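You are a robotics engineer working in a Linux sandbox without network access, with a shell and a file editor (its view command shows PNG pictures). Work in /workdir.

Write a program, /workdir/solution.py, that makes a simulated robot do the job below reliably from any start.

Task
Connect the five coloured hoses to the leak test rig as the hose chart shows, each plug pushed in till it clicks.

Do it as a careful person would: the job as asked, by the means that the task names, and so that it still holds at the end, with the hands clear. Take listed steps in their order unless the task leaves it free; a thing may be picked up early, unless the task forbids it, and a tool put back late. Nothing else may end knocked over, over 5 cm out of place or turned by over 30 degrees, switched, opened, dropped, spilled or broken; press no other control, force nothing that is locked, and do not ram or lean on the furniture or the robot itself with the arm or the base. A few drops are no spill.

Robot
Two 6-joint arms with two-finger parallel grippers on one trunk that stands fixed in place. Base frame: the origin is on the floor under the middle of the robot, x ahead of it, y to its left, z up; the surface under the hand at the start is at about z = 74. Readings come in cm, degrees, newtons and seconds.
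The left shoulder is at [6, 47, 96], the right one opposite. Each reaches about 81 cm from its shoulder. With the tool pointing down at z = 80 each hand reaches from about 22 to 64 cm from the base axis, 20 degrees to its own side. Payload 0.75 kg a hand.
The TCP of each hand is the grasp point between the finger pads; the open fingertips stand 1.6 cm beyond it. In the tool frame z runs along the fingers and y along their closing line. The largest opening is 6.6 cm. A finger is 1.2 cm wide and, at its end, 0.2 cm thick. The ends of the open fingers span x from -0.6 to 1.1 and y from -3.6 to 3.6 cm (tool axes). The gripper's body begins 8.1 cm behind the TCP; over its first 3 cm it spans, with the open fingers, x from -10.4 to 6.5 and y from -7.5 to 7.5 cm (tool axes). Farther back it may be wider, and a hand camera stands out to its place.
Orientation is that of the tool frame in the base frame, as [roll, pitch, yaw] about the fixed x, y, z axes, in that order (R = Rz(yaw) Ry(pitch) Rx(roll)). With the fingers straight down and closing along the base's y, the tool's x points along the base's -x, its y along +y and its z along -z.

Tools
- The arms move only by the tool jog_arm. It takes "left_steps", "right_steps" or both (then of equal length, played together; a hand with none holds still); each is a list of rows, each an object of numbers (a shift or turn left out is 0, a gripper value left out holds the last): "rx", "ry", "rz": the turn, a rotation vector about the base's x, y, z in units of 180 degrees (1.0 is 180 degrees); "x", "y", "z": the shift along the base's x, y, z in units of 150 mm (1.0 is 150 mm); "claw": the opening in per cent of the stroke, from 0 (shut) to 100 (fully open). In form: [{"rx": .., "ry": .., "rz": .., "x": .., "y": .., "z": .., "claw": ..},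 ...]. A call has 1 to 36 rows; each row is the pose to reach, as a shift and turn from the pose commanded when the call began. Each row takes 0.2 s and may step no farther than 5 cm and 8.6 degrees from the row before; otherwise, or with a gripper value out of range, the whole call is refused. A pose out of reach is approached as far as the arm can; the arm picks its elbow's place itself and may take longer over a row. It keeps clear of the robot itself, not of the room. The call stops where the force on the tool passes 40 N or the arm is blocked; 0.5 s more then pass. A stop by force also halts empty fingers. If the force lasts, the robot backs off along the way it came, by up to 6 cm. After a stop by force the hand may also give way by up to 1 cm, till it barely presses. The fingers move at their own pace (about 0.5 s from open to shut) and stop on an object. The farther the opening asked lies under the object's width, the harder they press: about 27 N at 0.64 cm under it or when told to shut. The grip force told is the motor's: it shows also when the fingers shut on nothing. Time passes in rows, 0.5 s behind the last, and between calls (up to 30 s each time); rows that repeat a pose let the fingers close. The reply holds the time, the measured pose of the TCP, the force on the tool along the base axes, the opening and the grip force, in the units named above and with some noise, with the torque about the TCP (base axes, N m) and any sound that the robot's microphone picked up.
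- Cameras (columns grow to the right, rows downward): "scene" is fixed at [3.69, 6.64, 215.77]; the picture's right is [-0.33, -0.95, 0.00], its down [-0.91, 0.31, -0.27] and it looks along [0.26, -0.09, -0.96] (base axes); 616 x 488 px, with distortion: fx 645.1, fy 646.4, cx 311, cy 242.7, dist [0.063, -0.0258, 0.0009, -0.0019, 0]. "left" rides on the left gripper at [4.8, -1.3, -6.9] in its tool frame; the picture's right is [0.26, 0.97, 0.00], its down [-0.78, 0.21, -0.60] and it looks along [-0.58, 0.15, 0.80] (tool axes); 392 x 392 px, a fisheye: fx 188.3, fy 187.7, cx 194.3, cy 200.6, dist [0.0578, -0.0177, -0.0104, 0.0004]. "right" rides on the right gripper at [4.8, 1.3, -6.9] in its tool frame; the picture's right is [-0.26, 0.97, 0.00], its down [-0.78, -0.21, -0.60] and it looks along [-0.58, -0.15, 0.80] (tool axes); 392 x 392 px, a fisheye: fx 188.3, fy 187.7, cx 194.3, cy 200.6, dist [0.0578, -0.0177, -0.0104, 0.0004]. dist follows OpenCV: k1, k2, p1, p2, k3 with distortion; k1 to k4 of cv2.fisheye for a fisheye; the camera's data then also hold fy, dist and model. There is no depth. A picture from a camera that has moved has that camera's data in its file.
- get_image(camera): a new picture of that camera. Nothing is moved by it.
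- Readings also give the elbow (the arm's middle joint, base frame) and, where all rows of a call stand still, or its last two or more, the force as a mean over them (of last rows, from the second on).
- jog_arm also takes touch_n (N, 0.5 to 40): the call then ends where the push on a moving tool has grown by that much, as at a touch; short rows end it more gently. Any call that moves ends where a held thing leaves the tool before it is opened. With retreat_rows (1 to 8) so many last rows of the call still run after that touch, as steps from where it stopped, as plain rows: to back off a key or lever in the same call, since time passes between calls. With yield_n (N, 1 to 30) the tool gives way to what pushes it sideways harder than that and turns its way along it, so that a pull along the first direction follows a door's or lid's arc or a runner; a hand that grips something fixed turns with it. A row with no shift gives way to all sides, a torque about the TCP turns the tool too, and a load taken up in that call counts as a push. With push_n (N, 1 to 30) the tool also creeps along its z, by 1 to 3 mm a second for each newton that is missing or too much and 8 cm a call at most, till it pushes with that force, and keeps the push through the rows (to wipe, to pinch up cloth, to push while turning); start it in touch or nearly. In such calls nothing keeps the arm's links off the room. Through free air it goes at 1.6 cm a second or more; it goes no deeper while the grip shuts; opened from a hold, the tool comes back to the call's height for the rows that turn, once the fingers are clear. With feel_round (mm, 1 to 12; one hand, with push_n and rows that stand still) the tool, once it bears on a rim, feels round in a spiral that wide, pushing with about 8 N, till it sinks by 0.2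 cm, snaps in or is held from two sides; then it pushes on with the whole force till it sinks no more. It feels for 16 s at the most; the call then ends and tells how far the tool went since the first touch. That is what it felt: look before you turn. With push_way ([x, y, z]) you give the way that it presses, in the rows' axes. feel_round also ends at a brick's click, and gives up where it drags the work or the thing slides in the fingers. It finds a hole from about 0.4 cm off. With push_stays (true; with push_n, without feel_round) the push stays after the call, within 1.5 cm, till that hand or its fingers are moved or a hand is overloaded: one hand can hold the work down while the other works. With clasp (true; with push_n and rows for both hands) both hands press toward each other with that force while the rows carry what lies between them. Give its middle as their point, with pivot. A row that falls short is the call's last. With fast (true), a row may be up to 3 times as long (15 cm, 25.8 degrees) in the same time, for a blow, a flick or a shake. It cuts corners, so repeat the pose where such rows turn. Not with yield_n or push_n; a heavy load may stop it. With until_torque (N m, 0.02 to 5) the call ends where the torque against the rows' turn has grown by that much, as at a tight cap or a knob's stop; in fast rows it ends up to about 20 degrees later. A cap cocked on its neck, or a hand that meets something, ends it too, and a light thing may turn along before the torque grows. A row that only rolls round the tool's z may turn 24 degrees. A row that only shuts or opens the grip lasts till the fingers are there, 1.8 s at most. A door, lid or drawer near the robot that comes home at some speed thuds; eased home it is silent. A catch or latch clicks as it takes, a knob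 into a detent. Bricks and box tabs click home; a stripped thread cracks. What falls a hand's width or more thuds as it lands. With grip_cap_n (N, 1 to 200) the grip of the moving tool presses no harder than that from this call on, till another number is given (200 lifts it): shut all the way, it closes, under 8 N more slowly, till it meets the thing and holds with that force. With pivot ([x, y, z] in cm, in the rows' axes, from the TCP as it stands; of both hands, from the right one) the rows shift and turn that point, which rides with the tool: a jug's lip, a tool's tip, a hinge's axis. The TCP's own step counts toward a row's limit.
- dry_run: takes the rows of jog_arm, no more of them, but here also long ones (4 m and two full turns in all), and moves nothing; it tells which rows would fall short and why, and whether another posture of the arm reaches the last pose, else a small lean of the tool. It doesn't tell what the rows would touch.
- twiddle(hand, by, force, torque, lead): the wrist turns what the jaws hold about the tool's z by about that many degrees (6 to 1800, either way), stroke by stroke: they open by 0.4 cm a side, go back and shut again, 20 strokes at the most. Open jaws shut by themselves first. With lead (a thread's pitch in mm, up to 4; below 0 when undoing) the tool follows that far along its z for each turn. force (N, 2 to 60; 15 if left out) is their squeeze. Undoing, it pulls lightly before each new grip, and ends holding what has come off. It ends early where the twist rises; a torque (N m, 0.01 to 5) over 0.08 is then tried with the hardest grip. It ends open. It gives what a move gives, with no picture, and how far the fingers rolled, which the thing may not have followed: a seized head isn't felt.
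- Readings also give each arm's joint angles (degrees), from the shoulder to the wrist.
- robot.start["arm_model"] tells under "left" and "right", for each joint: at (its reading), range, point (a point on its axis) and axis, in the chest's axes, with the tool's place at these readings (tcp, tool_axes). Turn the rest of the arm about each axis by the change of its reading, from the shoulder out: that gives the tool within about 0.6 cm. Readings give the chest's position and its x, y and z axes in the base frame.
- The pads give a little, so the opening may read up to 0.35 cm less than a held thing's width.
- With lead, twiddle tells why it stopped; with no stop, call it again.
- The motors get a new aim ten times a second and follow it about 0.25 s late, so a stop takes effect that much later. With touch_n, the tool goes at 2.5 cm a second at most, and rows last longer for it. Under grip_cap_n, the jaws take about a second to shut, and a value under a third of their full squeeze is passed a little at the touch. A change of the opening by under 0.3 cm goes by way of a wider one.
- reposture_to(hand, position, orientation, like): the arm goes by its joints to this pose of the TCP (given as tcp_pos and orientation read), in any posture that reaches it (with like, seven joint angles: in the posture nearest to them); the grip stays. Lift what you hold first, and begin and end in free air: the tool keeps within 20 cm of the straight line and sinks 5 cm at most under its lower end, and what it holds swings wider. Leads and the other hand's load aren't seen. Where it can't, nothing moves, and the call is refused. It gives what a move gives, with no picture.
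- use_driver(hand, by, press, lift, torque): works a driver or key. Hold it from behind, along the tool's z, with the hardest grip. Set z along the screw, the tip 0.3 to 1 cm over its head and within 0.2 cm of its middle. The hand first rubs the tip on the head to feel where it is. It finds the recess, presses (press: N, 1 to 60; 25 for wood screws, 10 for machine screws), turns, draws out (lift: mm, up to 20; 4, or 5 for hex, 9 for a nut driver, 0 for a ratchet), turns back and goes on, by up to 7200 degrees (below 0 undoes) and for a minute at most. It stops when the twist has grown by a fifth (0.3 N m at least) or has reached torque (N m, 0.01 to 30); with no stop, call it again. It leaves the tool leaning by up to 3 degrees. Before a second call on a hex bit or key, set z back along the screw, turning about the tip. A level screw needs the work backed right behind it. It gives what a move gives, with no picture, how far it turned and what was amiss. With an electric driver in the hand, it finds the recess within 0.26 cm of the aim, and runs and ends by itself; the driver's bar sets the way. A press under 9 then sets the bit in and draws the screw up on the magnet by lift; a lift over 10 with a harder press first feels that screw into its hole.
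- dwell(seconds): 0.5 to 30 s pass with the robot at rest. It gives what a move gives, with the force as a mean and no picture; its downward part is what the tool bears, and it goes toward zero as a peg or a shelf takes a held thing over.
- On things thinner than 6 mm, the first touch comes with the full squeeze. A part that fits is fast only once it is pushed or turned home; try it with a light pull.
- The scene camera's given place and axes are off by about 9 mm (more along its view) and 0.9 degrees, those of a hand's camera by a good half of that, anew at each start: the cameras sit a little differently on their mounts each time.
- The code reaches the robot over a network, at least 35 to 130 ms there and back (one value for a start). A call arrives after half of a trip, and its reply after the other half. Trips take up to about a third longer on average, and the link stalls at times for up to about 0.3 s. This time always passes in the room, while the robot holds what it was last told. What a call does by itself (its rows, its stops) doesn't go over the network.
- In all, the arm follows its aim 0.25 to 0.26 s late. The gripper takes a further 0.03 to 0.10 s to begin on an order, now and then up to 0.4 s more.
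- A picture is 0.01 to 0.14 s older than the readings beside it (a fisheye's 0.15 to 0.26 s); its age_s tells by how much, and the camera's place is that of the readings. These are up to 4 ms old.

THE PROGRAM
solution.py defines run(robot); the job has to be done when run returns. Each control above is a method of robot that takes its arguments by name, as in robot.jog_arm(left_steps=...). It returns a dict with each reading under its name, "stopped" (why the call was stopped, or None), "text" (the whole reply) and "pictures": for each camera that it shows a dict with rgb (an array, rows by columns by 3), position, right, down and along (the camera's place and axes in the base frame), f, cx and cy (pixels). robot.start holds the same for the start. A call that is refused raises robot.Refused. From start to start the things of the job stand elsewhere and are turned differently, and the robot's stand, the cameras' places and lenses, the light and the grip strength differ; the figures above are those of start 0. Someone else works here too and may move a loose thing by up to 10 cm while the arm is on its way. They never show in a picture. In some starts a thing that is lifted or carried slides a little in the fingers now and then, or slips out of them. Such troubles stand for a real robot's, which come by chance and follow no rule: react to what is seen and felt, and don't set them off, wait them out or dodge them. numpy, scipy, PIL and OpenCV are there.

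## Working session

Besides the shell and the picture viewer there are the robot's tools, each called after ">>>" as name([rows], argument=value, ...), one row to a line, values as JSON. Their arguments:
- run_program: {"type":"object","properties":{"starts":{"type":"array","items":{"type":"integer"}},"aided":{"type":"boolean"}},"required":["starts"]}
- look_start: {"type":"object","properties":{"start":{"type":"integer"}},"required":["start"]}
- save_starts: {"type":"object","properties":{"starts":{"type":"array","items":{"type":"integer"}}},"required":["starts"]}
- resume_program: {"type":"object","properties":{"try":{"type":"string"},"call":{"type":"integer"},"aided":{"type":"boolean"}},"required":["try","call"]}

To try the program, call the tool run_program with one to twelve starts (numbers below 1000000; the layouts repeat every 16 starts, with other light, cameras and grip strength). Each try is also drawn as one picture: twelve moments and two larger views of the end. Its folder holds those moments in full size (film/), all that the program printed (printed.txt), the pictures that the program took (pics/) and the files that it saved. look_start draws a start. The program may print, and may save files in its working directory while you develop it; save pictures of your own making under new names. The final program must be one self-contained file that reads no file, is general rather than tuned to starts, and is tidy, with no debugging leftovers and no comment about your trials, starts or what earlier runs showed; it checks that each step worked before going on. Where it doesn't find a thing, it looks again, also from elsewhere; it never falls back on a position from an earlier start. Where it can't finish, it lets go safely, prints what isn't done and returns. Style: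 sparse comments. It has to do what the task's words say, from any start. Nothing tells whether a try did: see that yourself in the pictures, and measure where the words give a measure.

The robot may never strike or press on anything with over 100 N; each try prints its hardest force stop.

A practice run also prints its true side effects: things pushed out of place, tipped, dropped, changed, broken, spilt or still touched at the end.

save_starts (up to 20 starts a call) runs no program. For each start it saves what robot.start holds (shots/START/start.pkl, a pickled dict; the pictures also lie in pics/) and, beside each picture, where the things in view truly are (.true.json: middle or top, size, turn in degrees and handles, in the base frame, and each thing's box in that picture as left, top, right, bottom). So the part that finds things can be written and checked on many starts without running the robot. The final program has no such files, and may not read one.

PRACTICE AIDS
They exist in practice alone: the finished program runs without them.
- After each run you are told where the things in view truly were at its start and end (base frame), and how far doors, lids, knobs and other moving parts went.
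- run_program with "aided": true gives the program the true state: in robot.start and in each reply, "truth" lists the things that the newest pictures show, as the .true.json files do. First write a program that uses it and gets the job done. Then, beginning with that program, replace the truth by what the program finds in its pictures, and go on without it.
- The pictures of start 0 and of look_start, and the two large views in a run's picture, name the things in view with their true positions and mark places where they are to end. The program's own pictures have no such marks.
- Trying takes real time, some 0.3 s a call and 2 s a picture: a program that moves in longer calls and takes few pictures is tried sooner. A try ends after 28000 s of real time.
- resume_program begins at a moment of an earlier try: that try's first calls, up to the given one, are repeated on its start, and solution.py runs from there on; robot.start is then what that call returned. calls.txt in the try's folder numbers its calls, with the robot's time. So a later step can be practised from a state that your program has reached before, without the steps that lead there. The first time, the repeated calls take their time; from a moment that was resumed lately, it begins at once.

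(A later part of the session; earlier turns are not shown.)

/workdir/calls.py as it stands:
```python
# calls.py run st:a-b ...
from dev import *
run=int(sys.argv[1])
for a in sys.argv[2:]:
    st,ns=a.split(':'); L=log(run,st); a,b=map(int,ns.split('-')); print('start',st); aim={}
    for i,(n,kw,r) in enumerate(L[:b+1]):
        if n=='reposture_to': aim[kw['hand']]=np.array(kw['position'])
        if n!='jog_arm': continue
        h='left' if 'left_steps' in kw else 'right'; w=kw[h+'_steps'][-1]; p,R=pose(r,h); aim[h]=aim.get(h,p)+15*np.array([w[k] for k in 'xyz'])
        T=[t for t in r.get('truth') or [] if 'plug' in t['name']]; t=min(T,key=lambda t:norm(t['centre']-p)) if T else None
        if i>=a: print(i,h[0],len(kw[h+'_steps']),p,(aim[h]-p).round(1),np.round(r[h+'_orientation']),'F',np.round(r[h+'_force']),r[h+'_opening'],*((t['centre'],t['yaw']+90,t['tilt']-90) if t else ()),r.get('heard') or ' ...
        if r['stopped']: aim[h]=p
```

View /workdir/v/a.png

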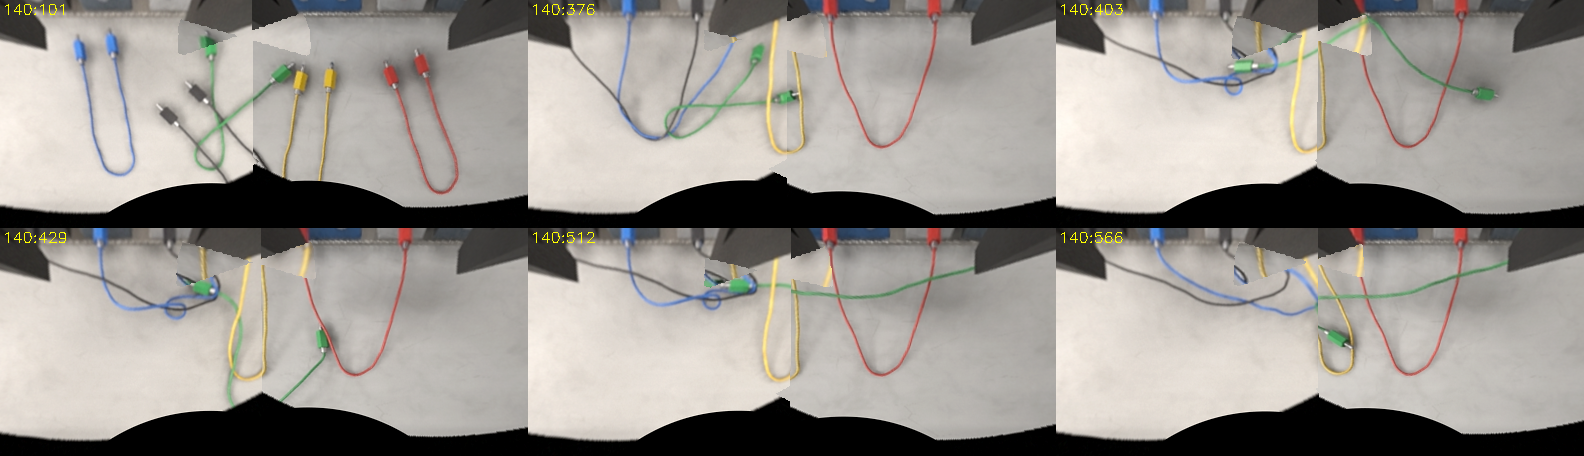

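```bash
cd /workdir && python calls.py 18 135:184-196 135:248-258 | cut -c1-200; sed -n '/^ 178/,/^ 196/p' runs/018_start135/trace.txt | cut -c1-200; python calls.py 18 131:190-222 | cut -c1-200;  sed -n '/^ 184/,/^ 222/p' runs/018_start131/trace.txt | grep -v look| cut -c1-150
```

```text
start 135
185 l 3 [51.2  34.19 80.41] [0.8 0.  0.8] [-180.   25. -177.] F [-9.  2.  2.] 1.7 [52.4, 33.6, 79.3] 1.0 -3  
186 l 1 [51.97 34.08 80.35] [0.8 0.1 0.8] [-180.   25. -177.] F [-8.  2.  2.] 1.7 [53.2, 33.5, 79.2] 2.0 -3  
187 l 1 [52.42 34.01 80.24] [1.5 0.3 1.5] [-180.   25. -178.] F [-13.   2.   1.] 1.7 [53.6, 33.5, 79.1] 1.0 -3  
188 l 1 [52.71 34.02 80.41] [2.2 0.4 2.3] [-180.   26. -178.] F [-18.   2.  -2.] 1.7 [53.9, 33.5, 79.2] 1.0 -6  
189 l 2 [52.86 34.04 80.45] [2.7 0.5 2.8] [-180.   26. -178.] F [-19.   1.  -2.] 1.7 [54.1, 33.5, 79.3] 0.0 -7  
190 l 2 [53.01 34.02 80.46] [3.1 0.6 2.9] [-180.   26. -178.] F [-32.   4.   2.] 1.7 [54.2, 33.5, 79.3] 0.0 -7  
191 l 3 [53.18 34.01 80.34] [3.6 0.8 3.6] [-180.   26. -178.] F [-30.   3.  -0.] 1.7 [54.3, 33.5, 79.2] 1.0 -5  
192 l 3 [53.36 34.02 80.42] [4.3 0.9 4.9] [-180.   26. -179.] F [-36.   4.  -7.] 1.7 [54.5, 33.5, 79.2] 0.0 -7  
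193 l 3 [53.39 34.06 80.47] [ 0.6 -0.2  1.1] [-180.   26. -178.] F [ 0.  1. -0.] 1.7 [54.5, 33.5, 79.2] 1.0 -7  
194 l 5 [50.18 34.11 80.7 ] [ 0.2 -0.4  1.3] [-180.   26. -178.] F [-8.  2.  2.] 0.0 [54.4, 33.5, 78.9] -1.0 2  STOP
195 l 1 [50.3  34.15 80.74] [-0.1 -0.  -0. ] [-180.   26. -178.] F [ 3.  0. -1.] 2.81 [54.4, 33.5, 78.9] -1.0 2  
196 l 5 [47.68 34.03 86.17] [-0.7 -0.   0.4] [-180.   26. -178.] F [ 8. -2. -3.] 2.81 [54.4, 33.5, 78.9] -1.0 2  
start 135
249 l 4 [54.16 33.8  80.17] [0.9 0.1 0.9] [-179.   23. -178.] F [-10.   3.   2.] 3.0 [54.4, 33.5, 78.9] -1.0 2  
250 l 2 [54.29 33.92 80.12] [0.4 0.2 0.5] [-179.   24. -179.] F [-1. -1.  4.] 3.0 [54.4, 33.5, 78.9] -1.0 2  
251 l 1 [54.29 33.96 80.09] [0.4 0.2 0.6] [-179.   24. -179.] F [-3. -1.  3.] 1.49 [54.4, 33.5, 78.9] 0.0 2  
252 l 2 [54.29 33.95 80.1 ] [0.7 0.1 0.8] [-179.   23. -178.] F [-9.  2.  3.] 1.49 [54.4, 33.5, 78.9] 0.0 1  
253 l 1 [54.31 33.94 80.08] [1.3 0.3 1.3] [-179.   23. -178.] F [-14.   2.   5.] 1.49 [54.4, 33.4, 78.9] 0.0 2  
254 l 2 [54.39 33.95 80.08] [2.2 0.4 2.5] [-179.   24. -179.] F [-14.   0.  -3.] 1.49 [54.5, 33.5, 78.9] 0.0 2  
255 l 3 [54.54 33.97 80.1 ] [2.9 0.5 3.4] [-179.   24. -179.] F [-19.   2.  -7.] 1.49 [54.6, 33.5, 79.0] -1.0 1 snap 
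256 l 3 [54.55 33.99 80.12] [ 0.7 -0.3  1.3] [-179.   24. -179.] F [ 3. -1. -2.] 1.49 [54.6, 33.5, 79.0] -1.0 1  
257 l 1 [54.62 34.02 80.15] [ 0.6 -0.3  1.3] [-179.   24. -179.] F [ 3.  0. -1.] 2.78 [54.6, 33.5, 79.0] -1.0 1  
258 l 5 [51.78 34.14 86.44] [ 0.3 -0.5  1.4] [-179.   25. -178.] F [ 8. -3. -3.] 2.78 [54.6, 33.5, 79.0] -1.0 1  
 178   > insert (left, black, 0)
 181    look left 0.77 True p [-7.4  32.99  5.83] e [ 0.31 -0.26 -0.27] [ 0.19 -1.9  -2.08] op 1.7
 181    < fit_held (([-1.07 -0.03  1.9 ]), 2.64)
 184    look left 0.75 True p [-6.83 33.49  6.2 ] e [ 0.22 -0.27 -0.25] [ 0.26 -2.02 -1.81] op 1.7
 184    < fit_held (([-1.14 -0.04  1.99]), 2.92)
 185    > push (left, [-5.66 33.55  6.17])
 193    < push False
 194    * stopped in row 5 (left hand): the held thing left the tool; the commanded pose is now the measured one None
 194   ! insert Failed('the left arm stopped: stopped in row 5 (left hand): the held thing left the tool; the commanded pose is now the measured one')
 194  ! connect Failed('the left arm stopped: stopped in row 5 (left hand): the held thing left the tool; the commanded pose is now the measured one')
 194  > let_go (left)
 200   look left 0.78 True p [-17.21  20.19  20.29] e [ 0.27  0.14 -0.29] [ 0.72 -1.95 -0.6 ] op 6.59
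 202   look right 0.84 True p [-16.72 -20.19  22.44] e [ 0.16  0.36 -0.14] [ 1.24  0.52 -2.67] op 6.59
 202  < overview (black[-13.42   6.28   0.79] h-52 p-0 r2 q0.88, yellow[-15.67 -13.55   0.81] h-6 p0 r2 q0.75, yellow[-13.92  -9.75   0.79] h-16 p-0 r-1 q0.72, red[ -8.14 -25.36   0.79] h9 p-0 r-2 q0.
 202  < choose black
 202  > search (black, (black[-13.42   6.28   0.79] h-52 p-0 r2 q0.88))
 205   look left 0.79 True p [-14.04   7.06  12.46] e [ 0.24  0.19 -0.25] [ 0.48 -1.71 -0.53] op 6.59
 205  < search (black[-13.53   6.22   0.8 ] h-52 p1 r-4 q0.95)
 205  > connect ((black[-13.53   6.22   0.8 ] h-52 p1 r-4 q0.95))
 208    look left 0.78 True p [-11.07   6.91  13.23] e [ 0.23  0.13 -0.14] [ 0.4  -1.66 -0.58] op 6.59
 208   < examine (black[-13.56   6.24   0.85] h-52 p4 r5 q0.93, V0.78)
 208   > pick (left, black[-13.56   6.24   0.85] h-52 p4 r5 q0.93, V0.78, G[3.0, 25.0, -51.9, 0.0, -0.3, 0.0, 0.0, 0.0])
 211    look left 0.81 True p [-16.06   9.42   9.68] e [ 0.26  0.02 -0.3 ] [ 0.53 -1.57 -1.13] op 6.59
 220   > insert (left, black, 2)
 223    look left 0.67 True p [-6.49 14.47  5.99] e [ 0.22 -0.21 -0.21] [ 0.06 -2.2  -1.65] op 1.7
 223    < fit_held (([-0.35 -0.01  1.41]), 4.67)
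 226    look left 0.67 True p [-5.59 14.73  6.03] e [ 0.26 -0.17 -0.16] [ 0.21 -1.98 -1.46] op 1.7
 226    < fit_held (([-0.38 -0.02  1.45]), 5.02)
 227    > push (left, [-4.65 14.56  6.11])
 233     * stopped in row 3 (left hand): the force on the tool passed its limit at 40 N (the readings are from after the stop); the commanded pose is now the measured one snap
 234    < push True
 234    > let_go (left)
 236   < insert True
 240   look left 0.76 True p [-17.18  20.19  20.23] e [ 0.32  0.21 -0.28] [ 0.58 -1.81 -0.6 ] op 6.59
 242   look right 0.84 True p [-16.73 -20.19  22.45] e [ 0.15  0.37 -0.14] [ 1.23  0.5  -2.66] op 6.59
 242  < overview (yellow[-15.67 -13.55   0.79] h-6 p0 r1 q0.75, yellow[-13.9   -9.75   0.8 ] h-16 p-1 r-0 q0.73, red[ -8.13 -25.36   0.78] h9 p-0 r-2 q0.75, green[-7.43  4.09  0.79] h21 p-1 r1 q0.79, 
 242  < choose black
 242  > search (black, ())
 242   > check (0)
 245    look left 0.54 True p [-5.43 34.47 12.58] e [ 0.24  0.34 -0.13] [ 1.21 -1.44 -1.02] op 6.59
 245    < seat_gap 0.02
 245    > press_home (left, 0, 0.02)
 248     look left 0.60 True p [-4.69 32.79  9.5 ] e [ 0.18 -0.18 -0.1 ] [ 0.92 -1.64 -1.26] op 3.0
 251     > push (left, [-4.52 33.5   5.97], ((0.40, 0), (0.80, 5), (1, 10), (1.10, 14), (1.20, 18)))
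 255      * None snap
 256     < push True
 256     > let_go (left)
 258   < check V0.54
 258  < search ()
 261   look left 0.77 True p [-17.05  20.05  21.26] e [ 0.27  0.24 -0.2 ] [ 0.53 -1.79 -0.74] op 6.59
 263   look right 0.84 True p [-16.72 -20.2   22.46] e [ 0.16  0.35 -0.13] [ 1.24  0.53 -2.65] op 6.59
 263  < overview (yellow[-15.67 -13.56   0.78] h-6 p-0 r1 q0.73, red[ -8.12 -25.37   0.77] h8 p-0 r-1 q0.77, yellow[-13.89  -9.73   0.79] h-14 p0 r-3 q0.68, red[ -7.36 -30.76   0.78] h8 p-0 r-5 q0.76,
 263  < choose yellow
 263  > connect ((yellow[-15.67 -13.56   0.78] h-6 p-0 r1 q0.73, yellow[-13.89  -9.73   0.79] h-14 p0 r-3 q0.68))
 267    look left 0.83 True p [-16.97  -1.23  13.21] e [ 0.2  -0.08 -0.27] [ 0.14 -2.15 -0.27] op 6.59
 267   < examine (yellow[-13.85  -9.59   0.78] h-15 p0 r4 q0.73, V0.83)
 267   > pick (left, yellow[-13.85  -9.59   0.78] h-15 p0 r4 q0.73, V0.83, G[3.0, 30.0, -15.0, -12.0, -0.3, 0.0, 0.1, 0.0])
 270    look left 0.84 True p [-19.06  -6.74   9.97] e [ 0.04 -0.03 -0.4 ] [-0.17 -2.2  -1.6 ] op 6.59
 279    look left 0.79 True p [-16.62  -8.42   8.5 ] e [ 0.02 -0.09 -0.29] [ 0.1  -2.04 -1.16] op 1.49
 279   < burdened False
 279   > insert (left, yellow, 4)
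 282    look left 0.70 True p [-6.35  3.23  7.64] e [ 0.11 -0.29 -0.18] [ 0.22 -2.34 -0.98] op 1.49
 282    < fit_held (([ 0.14 -0.    1.71]), 3.90)
 285    look left 0.68 True p [-5.41  3.67  6.75] e [ 0.12 -0.27 -0.15] [ 0.24 -2.13 -1.  ] op 1.49
 285    < fit_held (([ 0.16 -0.01  1.69]), 4.21)
 286    > push (left, [-4.39  3.82  6.46])
 290     * None snap
 291    < push True
 291    > let_go (left)
 293   < insert True
 297   look left 0.77 True p [-16.89  20.13  21.35] e [ 0.25  0.2  -0.28] [ 0.58 -1.98 -0.72] op 6.56
 299   look right 0.82 True p [-17.17 -20.08  20.51] e [ 0.16  0.36 -0.18] [ 1.26  0.39 -2.79] op 6.59
 299  < overview (yellow[-15.69 -13.99   0.79] h-28 p0 r-5 q0.74, red[ -8.1  -25.41   0.78] h6 p-0 r-1 q0.74, red[ -7.36 -30.76   0.76] h7 p-0 r-5 q0.76, green[-6.32  4.29  0.77] h15 p-1 r4 q0.77, gre
 299  < choose yellow
 299  > connect ((yellow[-15.69 -13.99   0.79] h-28 p0 r-5 q0.74))
 303    look right 0.82 True p [-11.73 -16.01  12.19] e [ 0.09  0.34 -0.19] [ 0.93  0.05 -2.61] op 6.59
 303   < examine (yellow[-15.69 -13.96   0.85] h-27 p-0 r-1 q0.84, V0.82)
 303   > pick (right, yellow[-15.69 -13.96   0.85] h-27 p-0 r-1 q0.84, V0.82, G[3.0, 30.0, -26.7, 0.0, -0.3, 0.0, 0.0, 0.0])
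 306    look right 0.81 True p [-20.06 -11.15   9.87] e [ 0.24  0.36 -0.45] [ 1.58  0.1  -3.13] op 6.59
 314   > insert (right, yellow, 5)
 317    look right 0.78 True p [-6.6  -4.75  5.52] e [ 0.31  0.23 -0.43] [ 1.56  0.04 -2.94] op 1.7
 317    < fit_held (([-0.29  0.01  1.15]), 4.25)
 320    look right 0.77 True p [-5.72 -4.79  5.6 ] e [ 0.29  0.23 -0.42] [ 1.56  0.08 -2.97] op 1.7
 320    < fit_held (([-0.24  0.03  1.07]), 4.29)
 321    > push (right, [-4.47 -4.57  5.74])
 325     * None snap
 326    < push True
 326    > let_go (right)
 328   < insert True
 332   look left 0.76 True p [-17.07  19.77  20.89] e [ 0.3   0.21 -0.22] [ 0.54 -1.86 -0.66] op 6.56
 334   look right 0.82 True p [-17.   -20.42  21.73] e [ 0.14  0.32 -0.2 ] [ 1.35  0.29 -2.65] op 6.59
 334  < overview (red[ -8.11 -25.4    0.78] h6 p-0 r-1 q0.75, red[ -7.37 -30.75   0.79] h7 p0 r-5 q0.75, green[-5.57  4.41  0.78] h17 p-1 r2 q0.68, green[-5.15 -4.59  0.78] h10 p-1 r-1 q0.77, black[-6
 334  < choose red
 334  > connect ((red[ -8.11 -25.4    0.78] h6 p-0 r-1 q0.75, red[ -7.37 -30.75   0.79] h7 p0 r-5 q0.75))
 337    look right 0.74 True p [ -5.04 -27.26  12.43] e [ 0.32  0.31 -0.09] [ 1.15  0.84 -2.66] op 6.59
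 337   < examine (red[ -8.35 -25.44   0.84] h8 p3 r0 q0.82, V0.74)
 337   > pick (right, red[ -8.35 -25.44   0.84] h8 p3 r0 q0.82, V0.74, G[3.4, 30.0, -7.4, 0.0, -0.3, 0.0, 0.0, 0.0])
 340    look right 0.81 True p [-13.71 -24.44   9.5 ] e [ 0.27  0.25 -0.43] [ 1.77 -0.39 -3.3 ] op 6.59
 347   > insert (right, red, 6)
 350    look right 0.78 True p [-7.01 -9.81  5.4 ] e [ 0.35  0.23 -0.44] [ 1.59 -0.25 -3.15] op 1.7
 350    < fit_held (([-0.29  0.01  1.24]), 4.84)
 353    look right 0.75 True p [ -5.61 -10.28   5.66] e [ 0.3   0.26 -0.4 ] [ 1.58 -0.22 -3.1 ] op 1.7
 353    < fit_held (([-0.26  0.02  1.21]), 5.15)
 354    > push (right, [ -4.54 -10.08   5.86])
 358     * None snap
 359    < push True
 359    > let_go (right)
 361   < insert True
 364   look left 0.76 True p [-16.98  19.53  21.01] e [ 0.31  0.25 -0.17] [ 0.52 -1.66 -0.74] op 6.56
 366   look right 0.84 True p [-17.22 -20.43  21.4 ] e [ 0.15  0.34 -0.22] [ 1.29  0.33 -2.65] op 6.59
 366  < overview (red[ -7.27 -31.02   0.77] h-36 p0 r1 q0.65, green[-5.7   4.41  0.82] h15 p-1 r4 q0.67, green[-5.22 -4.64  0.77] h9 p-0 r-4 q0.74, black[-6.52  3.25  0.79] h11 p-1 r4 q0.55)
 366  < choose red
 366  > connect ((red[ -7.27 -31.02   0.77] h-36 p0 r1 q0.65))
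 369    look right 0.66 True p [ -4.97 -33.15  12.45] e [ 0.33  0.31 -0.08] [ 1.21  0.86 -2.73] op 6.59
 369   < examine (red[ -7.57 -30.97   0.83] h-36 p2 r2 q0.80, V0.66)
 369   > pick (right, red[ -7.57 -30.97   0.83] h-36 p2 r2 q0.80, V0.66, G[3.0, 30.0, -35.5, 0.0, -0.3, 0.0, 0.0, 0.0])
 372    look right 0.76 True p [-11.6  -27.3    9.72] e [ 0.28  0.33 -0.45] [ 1.51 -0.39 -3.24] op 6.59
 380   > insert (right, red, 8)
 383    look right 0.74 True p [ -6.73 -24.78   5.67] e [ 0.29  0.14 -0.48] [ 1.83 -1.22 -3.14] op 1.7
 383    < fit_held (([-0.17  0.02  1.21]), 4.88)
 386    look right 0.73 True p [ -5.79 -24.65   5.8 ] e [ 0.26  0.15 -0.44] [ 1.76 -1.14 -3.06] op 1.7
 386    < fit_held (([-0.12  0.03  1.15]), 5.11)
 387    > push (right, [ -4.4  -24.49   5.87])
 391     * None snap
 392    < push True
 392    > let_go (right)
 394   < insert True
 397   look left 0.76 True p [-16.99  19.49  20.91] e [ 0.32  0.24 -0.21] [ 0.57 -1.71 -0.76] op 6.56
 399   look right 0.82 True p [-17.17 -20.21  21.26] e [ 0.11  0.38 -0.27] [ 1.14  0.15 -2.68] op 6.59
 399  < overview (green[-5.22 -4.62  0.78] h8 p-0 r-3 q0.75, green[-5.77  4.4   0.78] h15 p-1 r3 q0.66)
 399  < choose green
 399  > connect ((green[-5.22 -4.62  0.78] h8 p-0 r-3 q0.75, green[-5.77  4.4   0.78] h15 p-1 r3 q0.66))
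 403    look right 0.79 True p [-5.57 -8.37 13.82] e [ 0.2   0.37 -0.18] [ 1.32  0.8  -2.71] op 6.59
 403   < examine (green[-5.27 -4.47  0.8 ] h12 p-0 r-4 q0.41, V0.79)
 403   > pick (right, green[-5.27 -4.47  0.8 ] h12 p-0 r-4 q0.41, V0.79, G[3.0, 40.0, 12.3, -0.0, -0.3, 0.0, 0.0, -1.2])
 406    look right 0.81 True p [-12.07  -6.94   9.22] e [ 0.28  0.16 -0.6 ] [ 1.99 -0.31 -2.9 ] op 6.59
 417    look right 0.78 True p [-9.05 -6.58  8.87] e [ 0.33  0.15 -0.45] [ 1.99  0.05 -2.87] op 1.7
 420    look right 0.79 True p [-11.16  -8.52  10.73] e [ 0.31  0.12 -0.51] [ 2.07 -0.01 -2.78] op 1.7
 423    look right 0.79 True p [-11.34  -4.59  12.58] e [ 0.22  0.18 -0.43] [ 2.02  0.44 -2.69] op 1.7
 423   < burdened True
 423   > put_down (right, green, 9, (green[-5.77  4.4   0.78] h15 p-1 r3 q0.66), 4)
 425    > let_go (right)
 431   look left 0.76 True p [-17.08  19.81  20.49] e [ 0.3   0.23 -0.19] [ 0.55 -1.7  -0.78] op 6.56
 433   look right 0.83 True p [-17.16 -20.55  21.31] e [ 0.15  0.32 -0.23] [ 1.33  0.28 -2.7 ] op 6.59
 433  < overview (green[-12.68  -1.12   0.79] h2 p-0 r-1 q0.59, green[-9.47  3.28  0.78] h-13 p-1 r8 q0.62, yellow[-9.36  2.35  0.8 ] h-10 p-0 r-2 q0.39)
 433  < choose green
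 433  > connect ((green[-9.47  3.28  0.78] h-13 p-1 r8 q0.62, green[-12.68  -1.12   0.79] h2 p-0 r-1 q0.59))
 437    look right 0.81 True p [-11.34  -4.96  13.82] e [ 0.08  0.39 -0.27] [ 1.26  0.36 -2.69] op 6.59
 437   < examine (green[-12.74  -1.06   0.78] h1 p-1 r-5 q0.68, V0.81)
 437   > pick (right, green[-12.74  -1.06   0.78] h1 p-1 r-5 q0.68, V0.81, G[3.0, 35.0, 0.8, 0.0, -0.3, 0.0, 0.0, 0.4])
 440    look right 0.74 True p [-18.41  -0.73   9.42] e [ 0.28  0.18 -0.62] [ 1.84  0.07 -2.64] op 6.59
 450    look right 0.77 True p [-14.69  -1.61   8.47] e [ 0.2   0.32 -0.59] [ 1.85 -0.05 -2.86] op 1.67
 453    look right 0.80 True p [-14.86  -5.16   9.77] e [ 0.22  0.24 -0.61] [ 1.89 -0.14 -2.74] op 1.7
 456    look right 0.81 True p [-14.08  -2.46  11.54] e [ 0.2   0.26 -0.48] [ 1.87  0.3  -2.69] op 1.67
 456   < burdened True
 456   > put_down (right, green, 9, (green[-9.47  3.28  0.78] h-13 p-1 r8 q0.62), 4)
 458    > let_go (right)
 464   look left 0.78 True p [-17.13  19.74  20.57] e [ 0.34  0.25 -0.17] [ 0.58 -1.68 -0.86] op 6.56
 466   look right 0.83 True p [-17.33 -19.99  21.59] e [ 0.15  0.33 -0.23] [ 1.3   0.29 -2.72] op 6.56
 466  < overview (green[-9.42  3.23  0.78] h-2 p-0 r-6 q0.73, green[-13.23  -6.66   0.78] h-9 p-1 r-9 q0.63)
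 466  < choose green
 466  > connect ((green[-9.42  3.23  0.78] h-2 p-0 r-6 q0.73, green[-13.23  -6.66   0.78] h-9 p-1 r-9 q0.63))
 469    look right 0.80 True p [-9.03 -8.34 12.75] e [ 0.06  0.35 -0.23] [ 1.19  0.11 -2.58] op 6.56
 469   < examine (green[-13.32  -6.55   0.83] h-9 p2 r1 q0.56, V0.80)
 469   < plan_tug (4.75, G[3.4, 20.0, -15.7, 0.0, -0.3, 0.0, 0.3, -0.4], 3.70)
 469   > tug (right, green[-13.32  -6.55   0.83] h-9 p2 r1 q0.56, V0.80, G[3.4, 20.0, -15.7, 0.0, -0.3, 0.0, 0.3, -0.4], 3.70)
 472    look right 0.83 True p [-20.46  -4.8    9.76] e [ 0.17  0.41 -0.49] [ 1.38  0.06 -3.02] op 6.56
 479    > let_go (right)
 484   look left 0.76 True p [-17.    19.52  20.67] e [ 0.35  0.23 -0.2 ] [ 0.53 -1.69 -0.74] op 6.56
 486   look right 0.83 True p [-16.8  -20.41  21.6 ] e [ 0.15  0.35 -0.22] [ 1.26  0.38 -2.74] op 6.59
 486  < overview (green[-18.09 -12.08   0.79] h-54 p-0 r-4 q0.68, green[-9.18  3.13  0.77] h-7 p-0 r-4 q0.73, red[ -3.59 -15.6    0.78] h-25 p0 r-11 q0.34)
 486  < choose green
 486  > connect ((green[-9.18  3.13  0.77] h-7 p-0 r-4 q0.73, green[-18.09 -12.08   0.79] h-54 p-0 r-4 q0.68))
 489    look right 0.85 True p [-14.4  -14.1   12.42] e [ 0.07  0.29 -0.24] [ 1.04 -0.02 -2.55] op 6.59
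 489   < examine (green[-18.08 -12.12   0.83] h-52 p0 r2 q0.74, V0.85)
 489   < plan_tug (3.25, G[3.4, 15.0, -66.9, 0.0, 0.3, 0.0, 0.3, 0.0], 3.70)
 489   > pick (right, green[-18.08 -12.12   0.83] h-52 p0 r2 q0.74, V0.85, G[3.0, 35.0, -51.9, 0.0, -1.0, 0.0, 0.0, 0.0])
 492    look right 0.69 True p [-21.98  -6.36   8.64] e [ 0.4   0.34 -0.37] [ 1.37  0.21 -3.03] op 6.59
 501    look right 0.81 True p [-20.46  -8.99   8.56] e [ 0.39  0.52 -0.52] [ 1.21 -0.21 -3.3 ] op 1.7
 501   < burdened False
 501   > draw_out (right, 9, green[-9.18  3.13  0.77] h-7 p-0 r-4 q0.73)
 502   > insert (right, green, 9)
 505    look right 0.78 True p [ -7.86 -33.78   5.61] e [ 0.45 -0.09 -0.43] [ 2.06 -0.69 -2.63] op 1.7
 505    < fit_held (([-0.93 -0.02  1.64]), 1.74)
 508    look right 0.81 True p [ -6.71 -33.72   5.88] e [ 0.37  0.04 -0.35] [ 1.95 -0.47 -2.81] op 1.7
 508    < fit_held (([-0.93 -0.03  1.62]), 2.34)
 509    > push (right, [ -5.33 -33.77   5.9 ])
 512    < push False
 515    look right 0.80 True p [ -7.03 -33.52   6.1 ] e [ 0.38  0.06 -0.36] [ 1.94 -0.55 -2.92] op 1.7
 515    < fit_held (([-0.97 -0.04  1.7 ]), 2.35)
 518    look right 0.80 True p [ -6.66 -34.02   5.96] e [ 0.4   0.04 -0.37] [ 1.95 -0.62 -2.79] op 1.7
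 518    < fit_held (([-1.02 -0.05  1.76]), 2.49)
 519    > push (right, [ -5.48 -33.81   6.05])
 526     * None snap
 527    < push True
 527    > let_go (right)
 529   < insert True
 532   look left 0.78 True p [-17.    19.45  20.56] e [ 0.37  0.23 -0.2 ] [ 0.56 -1.62 -0.76] op 6.56
 534   look right 0.83 True p [-17.16 -19.92  22.  ] e [ 0.19  0.32 -0.24] [ 1.34  0.32 -2.6 ] op 6.59
 534  < overview (green[-19.24  -1.68   0.76] h76 p-0 r7 q0.60)
 534  < choose green
 534  > connect ((green[-19.24  -1.68   0.76] h76 p-0 r7 q0.60))
 538    look right 0.81 True p [-14.65  -3.59  12.03] e [ 0.17  0.4  -0.32] [ 0.94  0.36 -2.83] op 6.59
 538   < examine (green[-19.2   -1.61   0.81] h76 p-0 r12 q0.74, V0.81)
 538   > pick (right, green[-19.2   -1.61   0.81] h76 p-0 r12 q0.74, V0.81, G[3.0, 30.0, 75.7, 0.0, 0.3, 0.0, 0.0, 0.0])
 541    look right 0.81 True p [-19.29  -6.72   9.23] e [ 0.63  0.08 -0.6 ] [ 1.25  0.13 -2.52] op 6.59
 550    look right 0.77 True p [-19.76  -3.92   8.87] e [ 0.58  0.13 -0.61] [ 1.09  0.11 -2.58] op 1.49
 550   < burdened False
 550   > insert (right, green, 7)
 553    look right 0.62 True p [ -6.48 -15.81   5.85] e [ 0.33  0.16 -0.45] [ 2.09 -0.63 -2.47] op 1.49
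 553    < fit_held (([ 0.7  -0.01  1.14]), 3.31)
 556    look right 0.59 True p [ -5.06 -15.58   6.22] e [ 0.27  0.16 -0.4 ] [ 1.92 -0.56 -2.94] op 1.49
 556    < fit_held (([ 0.68 -0.02  1.16]), 3.38)
 557    > push (right, [ -3.82 -15.52   6.27])
 561     * None snap
 562    < push True
 562    > let_go (right)
 564   < insert True
 564  > check (0)
 568   look left 0.62 True p [-5.55 34.34 12.02] e [ 0.23  0.28 -0.11] [ 1.23 -1.23 -0.87] op 6.56
 568   < seat_gap -0.08
 568  < check V0.62
 568  > check (1)
 571   look left 0.67 True p [-5.2  24.81 11.91] e [ 0.38  0.3  -0.28] [ 0.78 -0.98 -0.86] op 6.56
 571   < seat_gap 0.01
 571  < check V0.67
 571  > check (2)
 574   look left 0.77 True p [-4.68 15.25 13.13] e [ 0.29  0.13 -0.09] [ 0.79 -1.22 -0.63] op 6.56
 574   < seat_gap -0.06
 574  < check V0.77
 574  > check (3)
 577   look left 0.78 True p [-3.72  9.79 14.11] e [ 0.32  0.04 -0.07] [ 0.56 -1.2  -0.59] op 6.56
 577   < seat_gap 0.10
 577  < check V0.78
 577  > check (4)
 581   look left 0.78 True p [-5.93  6.26 13.97] e [ 0.29  0.01 -0.05] [ 0.56 -1.4  -0.4 ] op 6.56
 581   < seat_gap -0.01
 581  < check V0.78
 581  > check (5)
 585   look right 0.75 True p [ -3.84 -10.22  13.78] e [ 0.17  0.34 -0.18] [ 1.29  0.69 -2.7 ] op 6.59
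 585   < seat_gap 0.28
 588   look right 0.82 True p [-10.6   -9.34  12.12] e [ 0.02  0.37 -0.22] [ 0.95 -0.21 -2.55] op 6.59
 588   < seat_gap 0.25
 588   > press_home (right, 5, 0.25)
 591    look right 0.75 True p [-5.45 -4.62  7.5 ] e [ 0.29  0.2  -0.4 ] [ 1.76  0.45 -2.78] op 2.97
 593    > push (right, [-4.69 -4.5   5.87], ((0.40, 0), (0.80, 5), (1, 10), (1.10, 14), (1.20, 18)))
 599    < push False
 599    > let_go (right)
 601  < check V0.82
 601  > check (6)
 605   look right 0.74 True p [ -3.68 -11.99  14.31] e [ 0.16  0.35 -0.18] [ 1.44  0.57 -2.71] op 6.59
 605   < seat_gap 0.02
 605  < check V0.74
 605  > check (7)
 608   look right 0.71 True p [ -4.22 -17.54  13.  ] e [ 0.2   0.31 -0.15] [ 1.29  0.62 -2.68] op 6.59
 608   < seat_gap 0.02
 608  < check V0.71
 608  > check (8)
 611   look right 0.74 True p [ -4.13 -26.55  13.27] e [ 0.32  0.32 -0.14] [ 1.28  0.76 -2.81] op 6.59
 611   < seat_gap -0.03
 611  < check V0.74
 611  > check (9)
 614   look right 0.71 True p [ -4.19 -35.53  13.51] e [ 0.38  0.24 -0.1 ] [ 1.41  0.91 -2.78] op 6.59
 614   < seat_gap 0.10
 614  < check V0.71
 614  > check (0)
 618   look left 0.65 True p [-5.49 34.72 12.15] e [ 0.25  0.3  -0.11] [ 1.17 -1.13 -0.92] op 6.56
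 618   < seat_gap -0.05
 618  < check V0.65
 618  > check (1)
 621   look left 0.67 True p [-5.31 24.56 12.13] e [ 0.38  0.31 -0.25] [ 0.78 -0.88 -0.81] op 6.56
 621   < seat_gap 0.03
 621  < check V0.67
 621  > check (2)
 624   look left 0.77 True p [-4.7  15.06 13.05] e [ 0.28  0.12 -0.11] [ 0.76 -1.15 -0.58] op 6.56
 624   < seat_gap -0.03
 624  < check V0.77
 624  > check (3)
 627   look left 0.78 True p [-3.67 10.   13.94] e [ 0.31  0.06 -0.04] [ 0.55 -1.21 -0.57] op 6.56
 627   < seat_gap 0.10
 627  < check V0.78
 627  > check (4)
 631   look left 0.78 True p [-6.08  6.19 13.92] e [ 0.28  0.03 -0.06] [ 0.58 -1.43 -0.42] op 6.56
 631   < seat_gap -0.01
 631  < check V0.78
 631  > check (5)
 635   look right 0.75 True p [ -3.87 -10.25  13.38] e [ 0.19  0.33 -0.2 ] [ 1.34  0.84 -2.74] op 6.59
 635   < seat_gap -0.05
 635  < check V0.75
start 131
191 l 3 [51.   33.18 80.01] [0.7 0.  0.7] [171.  26. 174.] F [-9.  2.  2.] 1.49 [53.2, 33.6, 78.4] -7.0 -5  
192 l 1 [51.55 33.02 79.59] [1.  0.2 1.1] [171.  25. 174.] F [-10.   2.   1.] 1.49 [53.7, 33.4, 78.0] -7.0 -6  
193 l 3 [51.84 33.11 79.77] [1.9 0.3 3. ] [171.  26. 174.] F [ -3.  -3. -10.] 1.49 [54.0, 33.5, 78.1] -10.0 -9  
194 l 2 [52.49 33.08 79.95] [1.8 0.4 1.8] [171.  26. 174.] F [-19.   4.   2.] 1.49 [54.5, 33.5, 78.1] -13.0 -15  
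195 l 2 [52.53 33.1  79.93] [2.5 0.5 2.4] [171.  26. 174.] F [-24.   4.   4.] 1.49 [54.5, 33.5, 78.1] -14.0 -15  
196 l 2 [52.55 33.09 79.94] [3.1 0.6 2.8] [171.  26. 174.] F [-33.   4.   6.] 1.49 [54.6, 33.5, 78.1] -13.0 -15  
197 l 3 [52.67 33.06 79.92] [3.6 0.8 3.2] [171.  26. 174.] F [-34.   4.   8.] 1.51 [54.6, 33.5, 78.1] -14.0 -16  
198 l 3 [52.9  33.08 79.81] [3.9 0.9 3.8] [171.  26. 174.] F [ 1. -1. -2.] 1.49 [54.5, 33.6, 78.0] -13.0 -16  STOP
199 l 3 [52.88 33.09 79.8 ] [ 0. -0.  0.] [171.  26. 174.] F [ 1.  0. -1.] 1.49 [54.4, 33.6, 77.9] -13.0 -16  
200 l 5 [49.4  33.24 79.93] [ 0.  -0.3  0.4] [171.  26. 174.] F [ 9. -3. -4.] 1.49 [51.0, 33.8, 78.1] -13.0 -16  
203 l 3 [50.43 33.38 79.99] [ 0.4  0.1 -0.3] [171.  26. 174.] F [-7.  4.  3.] 1.49 [52.1, 33.9, 78.2] -12.0 -16  
206 l 3 [51.52 33.5  79.74] [ 0.   0.1 -0.3] [170.  33. 173.] F [-1. -1.  2.] 1.49 [53.6, 34.0, 78.2] -8.0 -9  
207 l 4 [50.32 33.11 80.35] [-0.  -0.2  0.3] [171.  34. 172.] F [ 8. -3. -5.] 1.49 [52.5, 33.6, 78.9] -7.0 -7  
210 l 2 [50.31 33.09 80.  ] [ 0.4  0.2 -0.3] [170.  34. 171.] F [-6.  2.  5.] 1.49 [52.5, 33.6, 78.6] -8.0 -7  
213 l 2 [50.99 33.08 79.98] [ 0.5  0.3 -0.4] [170.  33. 173.] F [-8.  3.  2.] 1.49 [53.1, 33.6, 78.5] -7.0 -8  
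214 l 1 [51.73 33.24 79.64] [ 0.6  0.2 -0.2] [170.  33. 173.] F [-9.  3.  2.] 1.49 [53.8, 33.8, 78.1] -8.0 -9  
215 l 2 [51.88 33.33 79.74] [ 1.5 -0.   1.8] [169.  32. 172.] F [ -6.   1. -10.] 1.49 [53.9, 33.9, 78.2] -9.0 -10  
216 l 2 [52.49 33.58 79.74] [1.4 0.  0.8] [170.  33. 173.] F [-15.   3.   4.] 1.49 [54.5, 34.1, 78.2] -9.0 -11  
217 l 2 [52.54 33.57 79.76] [ 1.9 -0.3  1.3] [169.  33. 172.] F [-22.   6.   5.] 1.49 [54.5, 34.1, 78.2] -10.0 -11  
218 l 2 [52.57 33.48 79.71] [ 2.4 -0.1  1.7] [169.  33. 172.] F [-32.   5.   6.] 1.49 [54.5, 34.1, 78.1] -9.0 -11  
219 l 3 [52.75 33.43 79.83] [3.  0.6 2.5] [169.  33. 172.] F [-33.   4.   6.] 1.53 [54.5, 34.0, 78.2] -10.0 -14  
220 l 3 [53.14 33.44 79.87] [3.  0.8 2.4] [169.  33. 172.] F [-34.   4.   6.] 1.51 [54.5, 34.0, 78.2] -13.0 -16  
221 l 3 [53.07 33.41 79.81] [ 0.3 -0.1  0.1] [169.  33. 172.] F [-3.  3. -1.] 1.49 [54.5, 34.0, 78.2] -13.0 -17  
222 l 5 [49.96 32.99 80.08] [-0.1 -0.2  0.3] [170.  33. 173.] F [ 8. -4. -5.] 1.49 [51.5, 33.6, 78.5] -13.0 -16  
 184   > insert (left, black, 0)
 187    < fit_held (([-0.88  0.04  1.44]), 2.97)
 190    < fit_held (([-0.94  0.04  1.26]), 2.50)
 191    > push (left, [-5.14 33.4   5.63])
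 198     * stopped in row 2 (left hand): the force on the tool passed its limit at 40 N (the readings are from after the stop); the commanded pose is 
 199    < push False
 202    < fit_held (([-0.74  0.04  1.1 ]), 2.30)
 205    < fit_held (([-0.42 -0.    1.07]), 2.61)
 209    < fit_held (([-0.44  0.05  1.23]), 2.27)
 212    < fit_held (([-0.44  0.01  1.16]), 2.78)
 213    > push (left, [-4.75 33.45  5.66])
 221    < push False
 222   < insert False
```

```bash
cd /workdir && ls && wc -l src/* && cat build.sh
```

```text
B.pkl
C.pkl
D.pkl
E.pkl
H.pkl
K.pkl
KR.pkl
P13.pkl
PK.pkl
R.pkl
R2.pkl
S.pkl
T.pkl
Vs.pkl
acts.py
ba.py
ba2.py
build.sh
cal0.pkl
cal1.pkl
cal2.pkl
calib.py
calls.py
det.py
det2.py
det3.py
dev.py
e1.py
e10.py
e11.py
e12.py
e2.py
e3.py
e4.py
e5.py
e6.py
e7.py
e8.py
e9.py
ed.py
exp1.py
explore_base.py
fing.pkl
fing.py
fing2.py
fr.pkl
front.npy
geo.py
holds.py
jl.py
jumps.py
kin.py
lay.py
mock.py
moves.py
offs.pkl
picks.py
pics
plot.py
pushes.py
rec.py
rig_new.py
rig_t.txt
runs
scramble.py
sheet.py
shots
sol.py
solution.py
src
src_v1
src_v2
src_v3
src_v4
src_v5
start0
survey.py
t1.py
t10.py
t11.py
t12.py
t13.py
t14.py
t15.py
t16.py
t17.py
t18.py
t2.py
t20.py
t21.py
t22.py
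t23.py
t24.py
t25.py
t26.py
t27.py
t28.py
t29.py
t3.py
t30.py
t31.py
t32.py
t33.py
t34.py
t35.py
t36.py
t37.py
t38.py
t39.py
t4.py
t40.py
t41.py
t42.py
t43.py
t44.py
t45.py
t46.py
t47.py
t48.py
t49.py
t5.py
t50.py
t51.py
t6.py
t7.py
t8.py
t9.py
tops.py
trace.py
tune.log
tune.py
unseat.py
v
   70 src/0_head.py
  141 src/1_arm.py
  132 src/2_view.py
  131 src/3_rig.py
  279 src/4_plugs.py
  229 src/5_hand.py
  429 src/6_job.py
 1411 total
#!/bin/bash
cd /workdir
cat src/*.py > sol.py
cp sol.py solution.py
for f in "$@"; do cat $f >> solution.py; done
```

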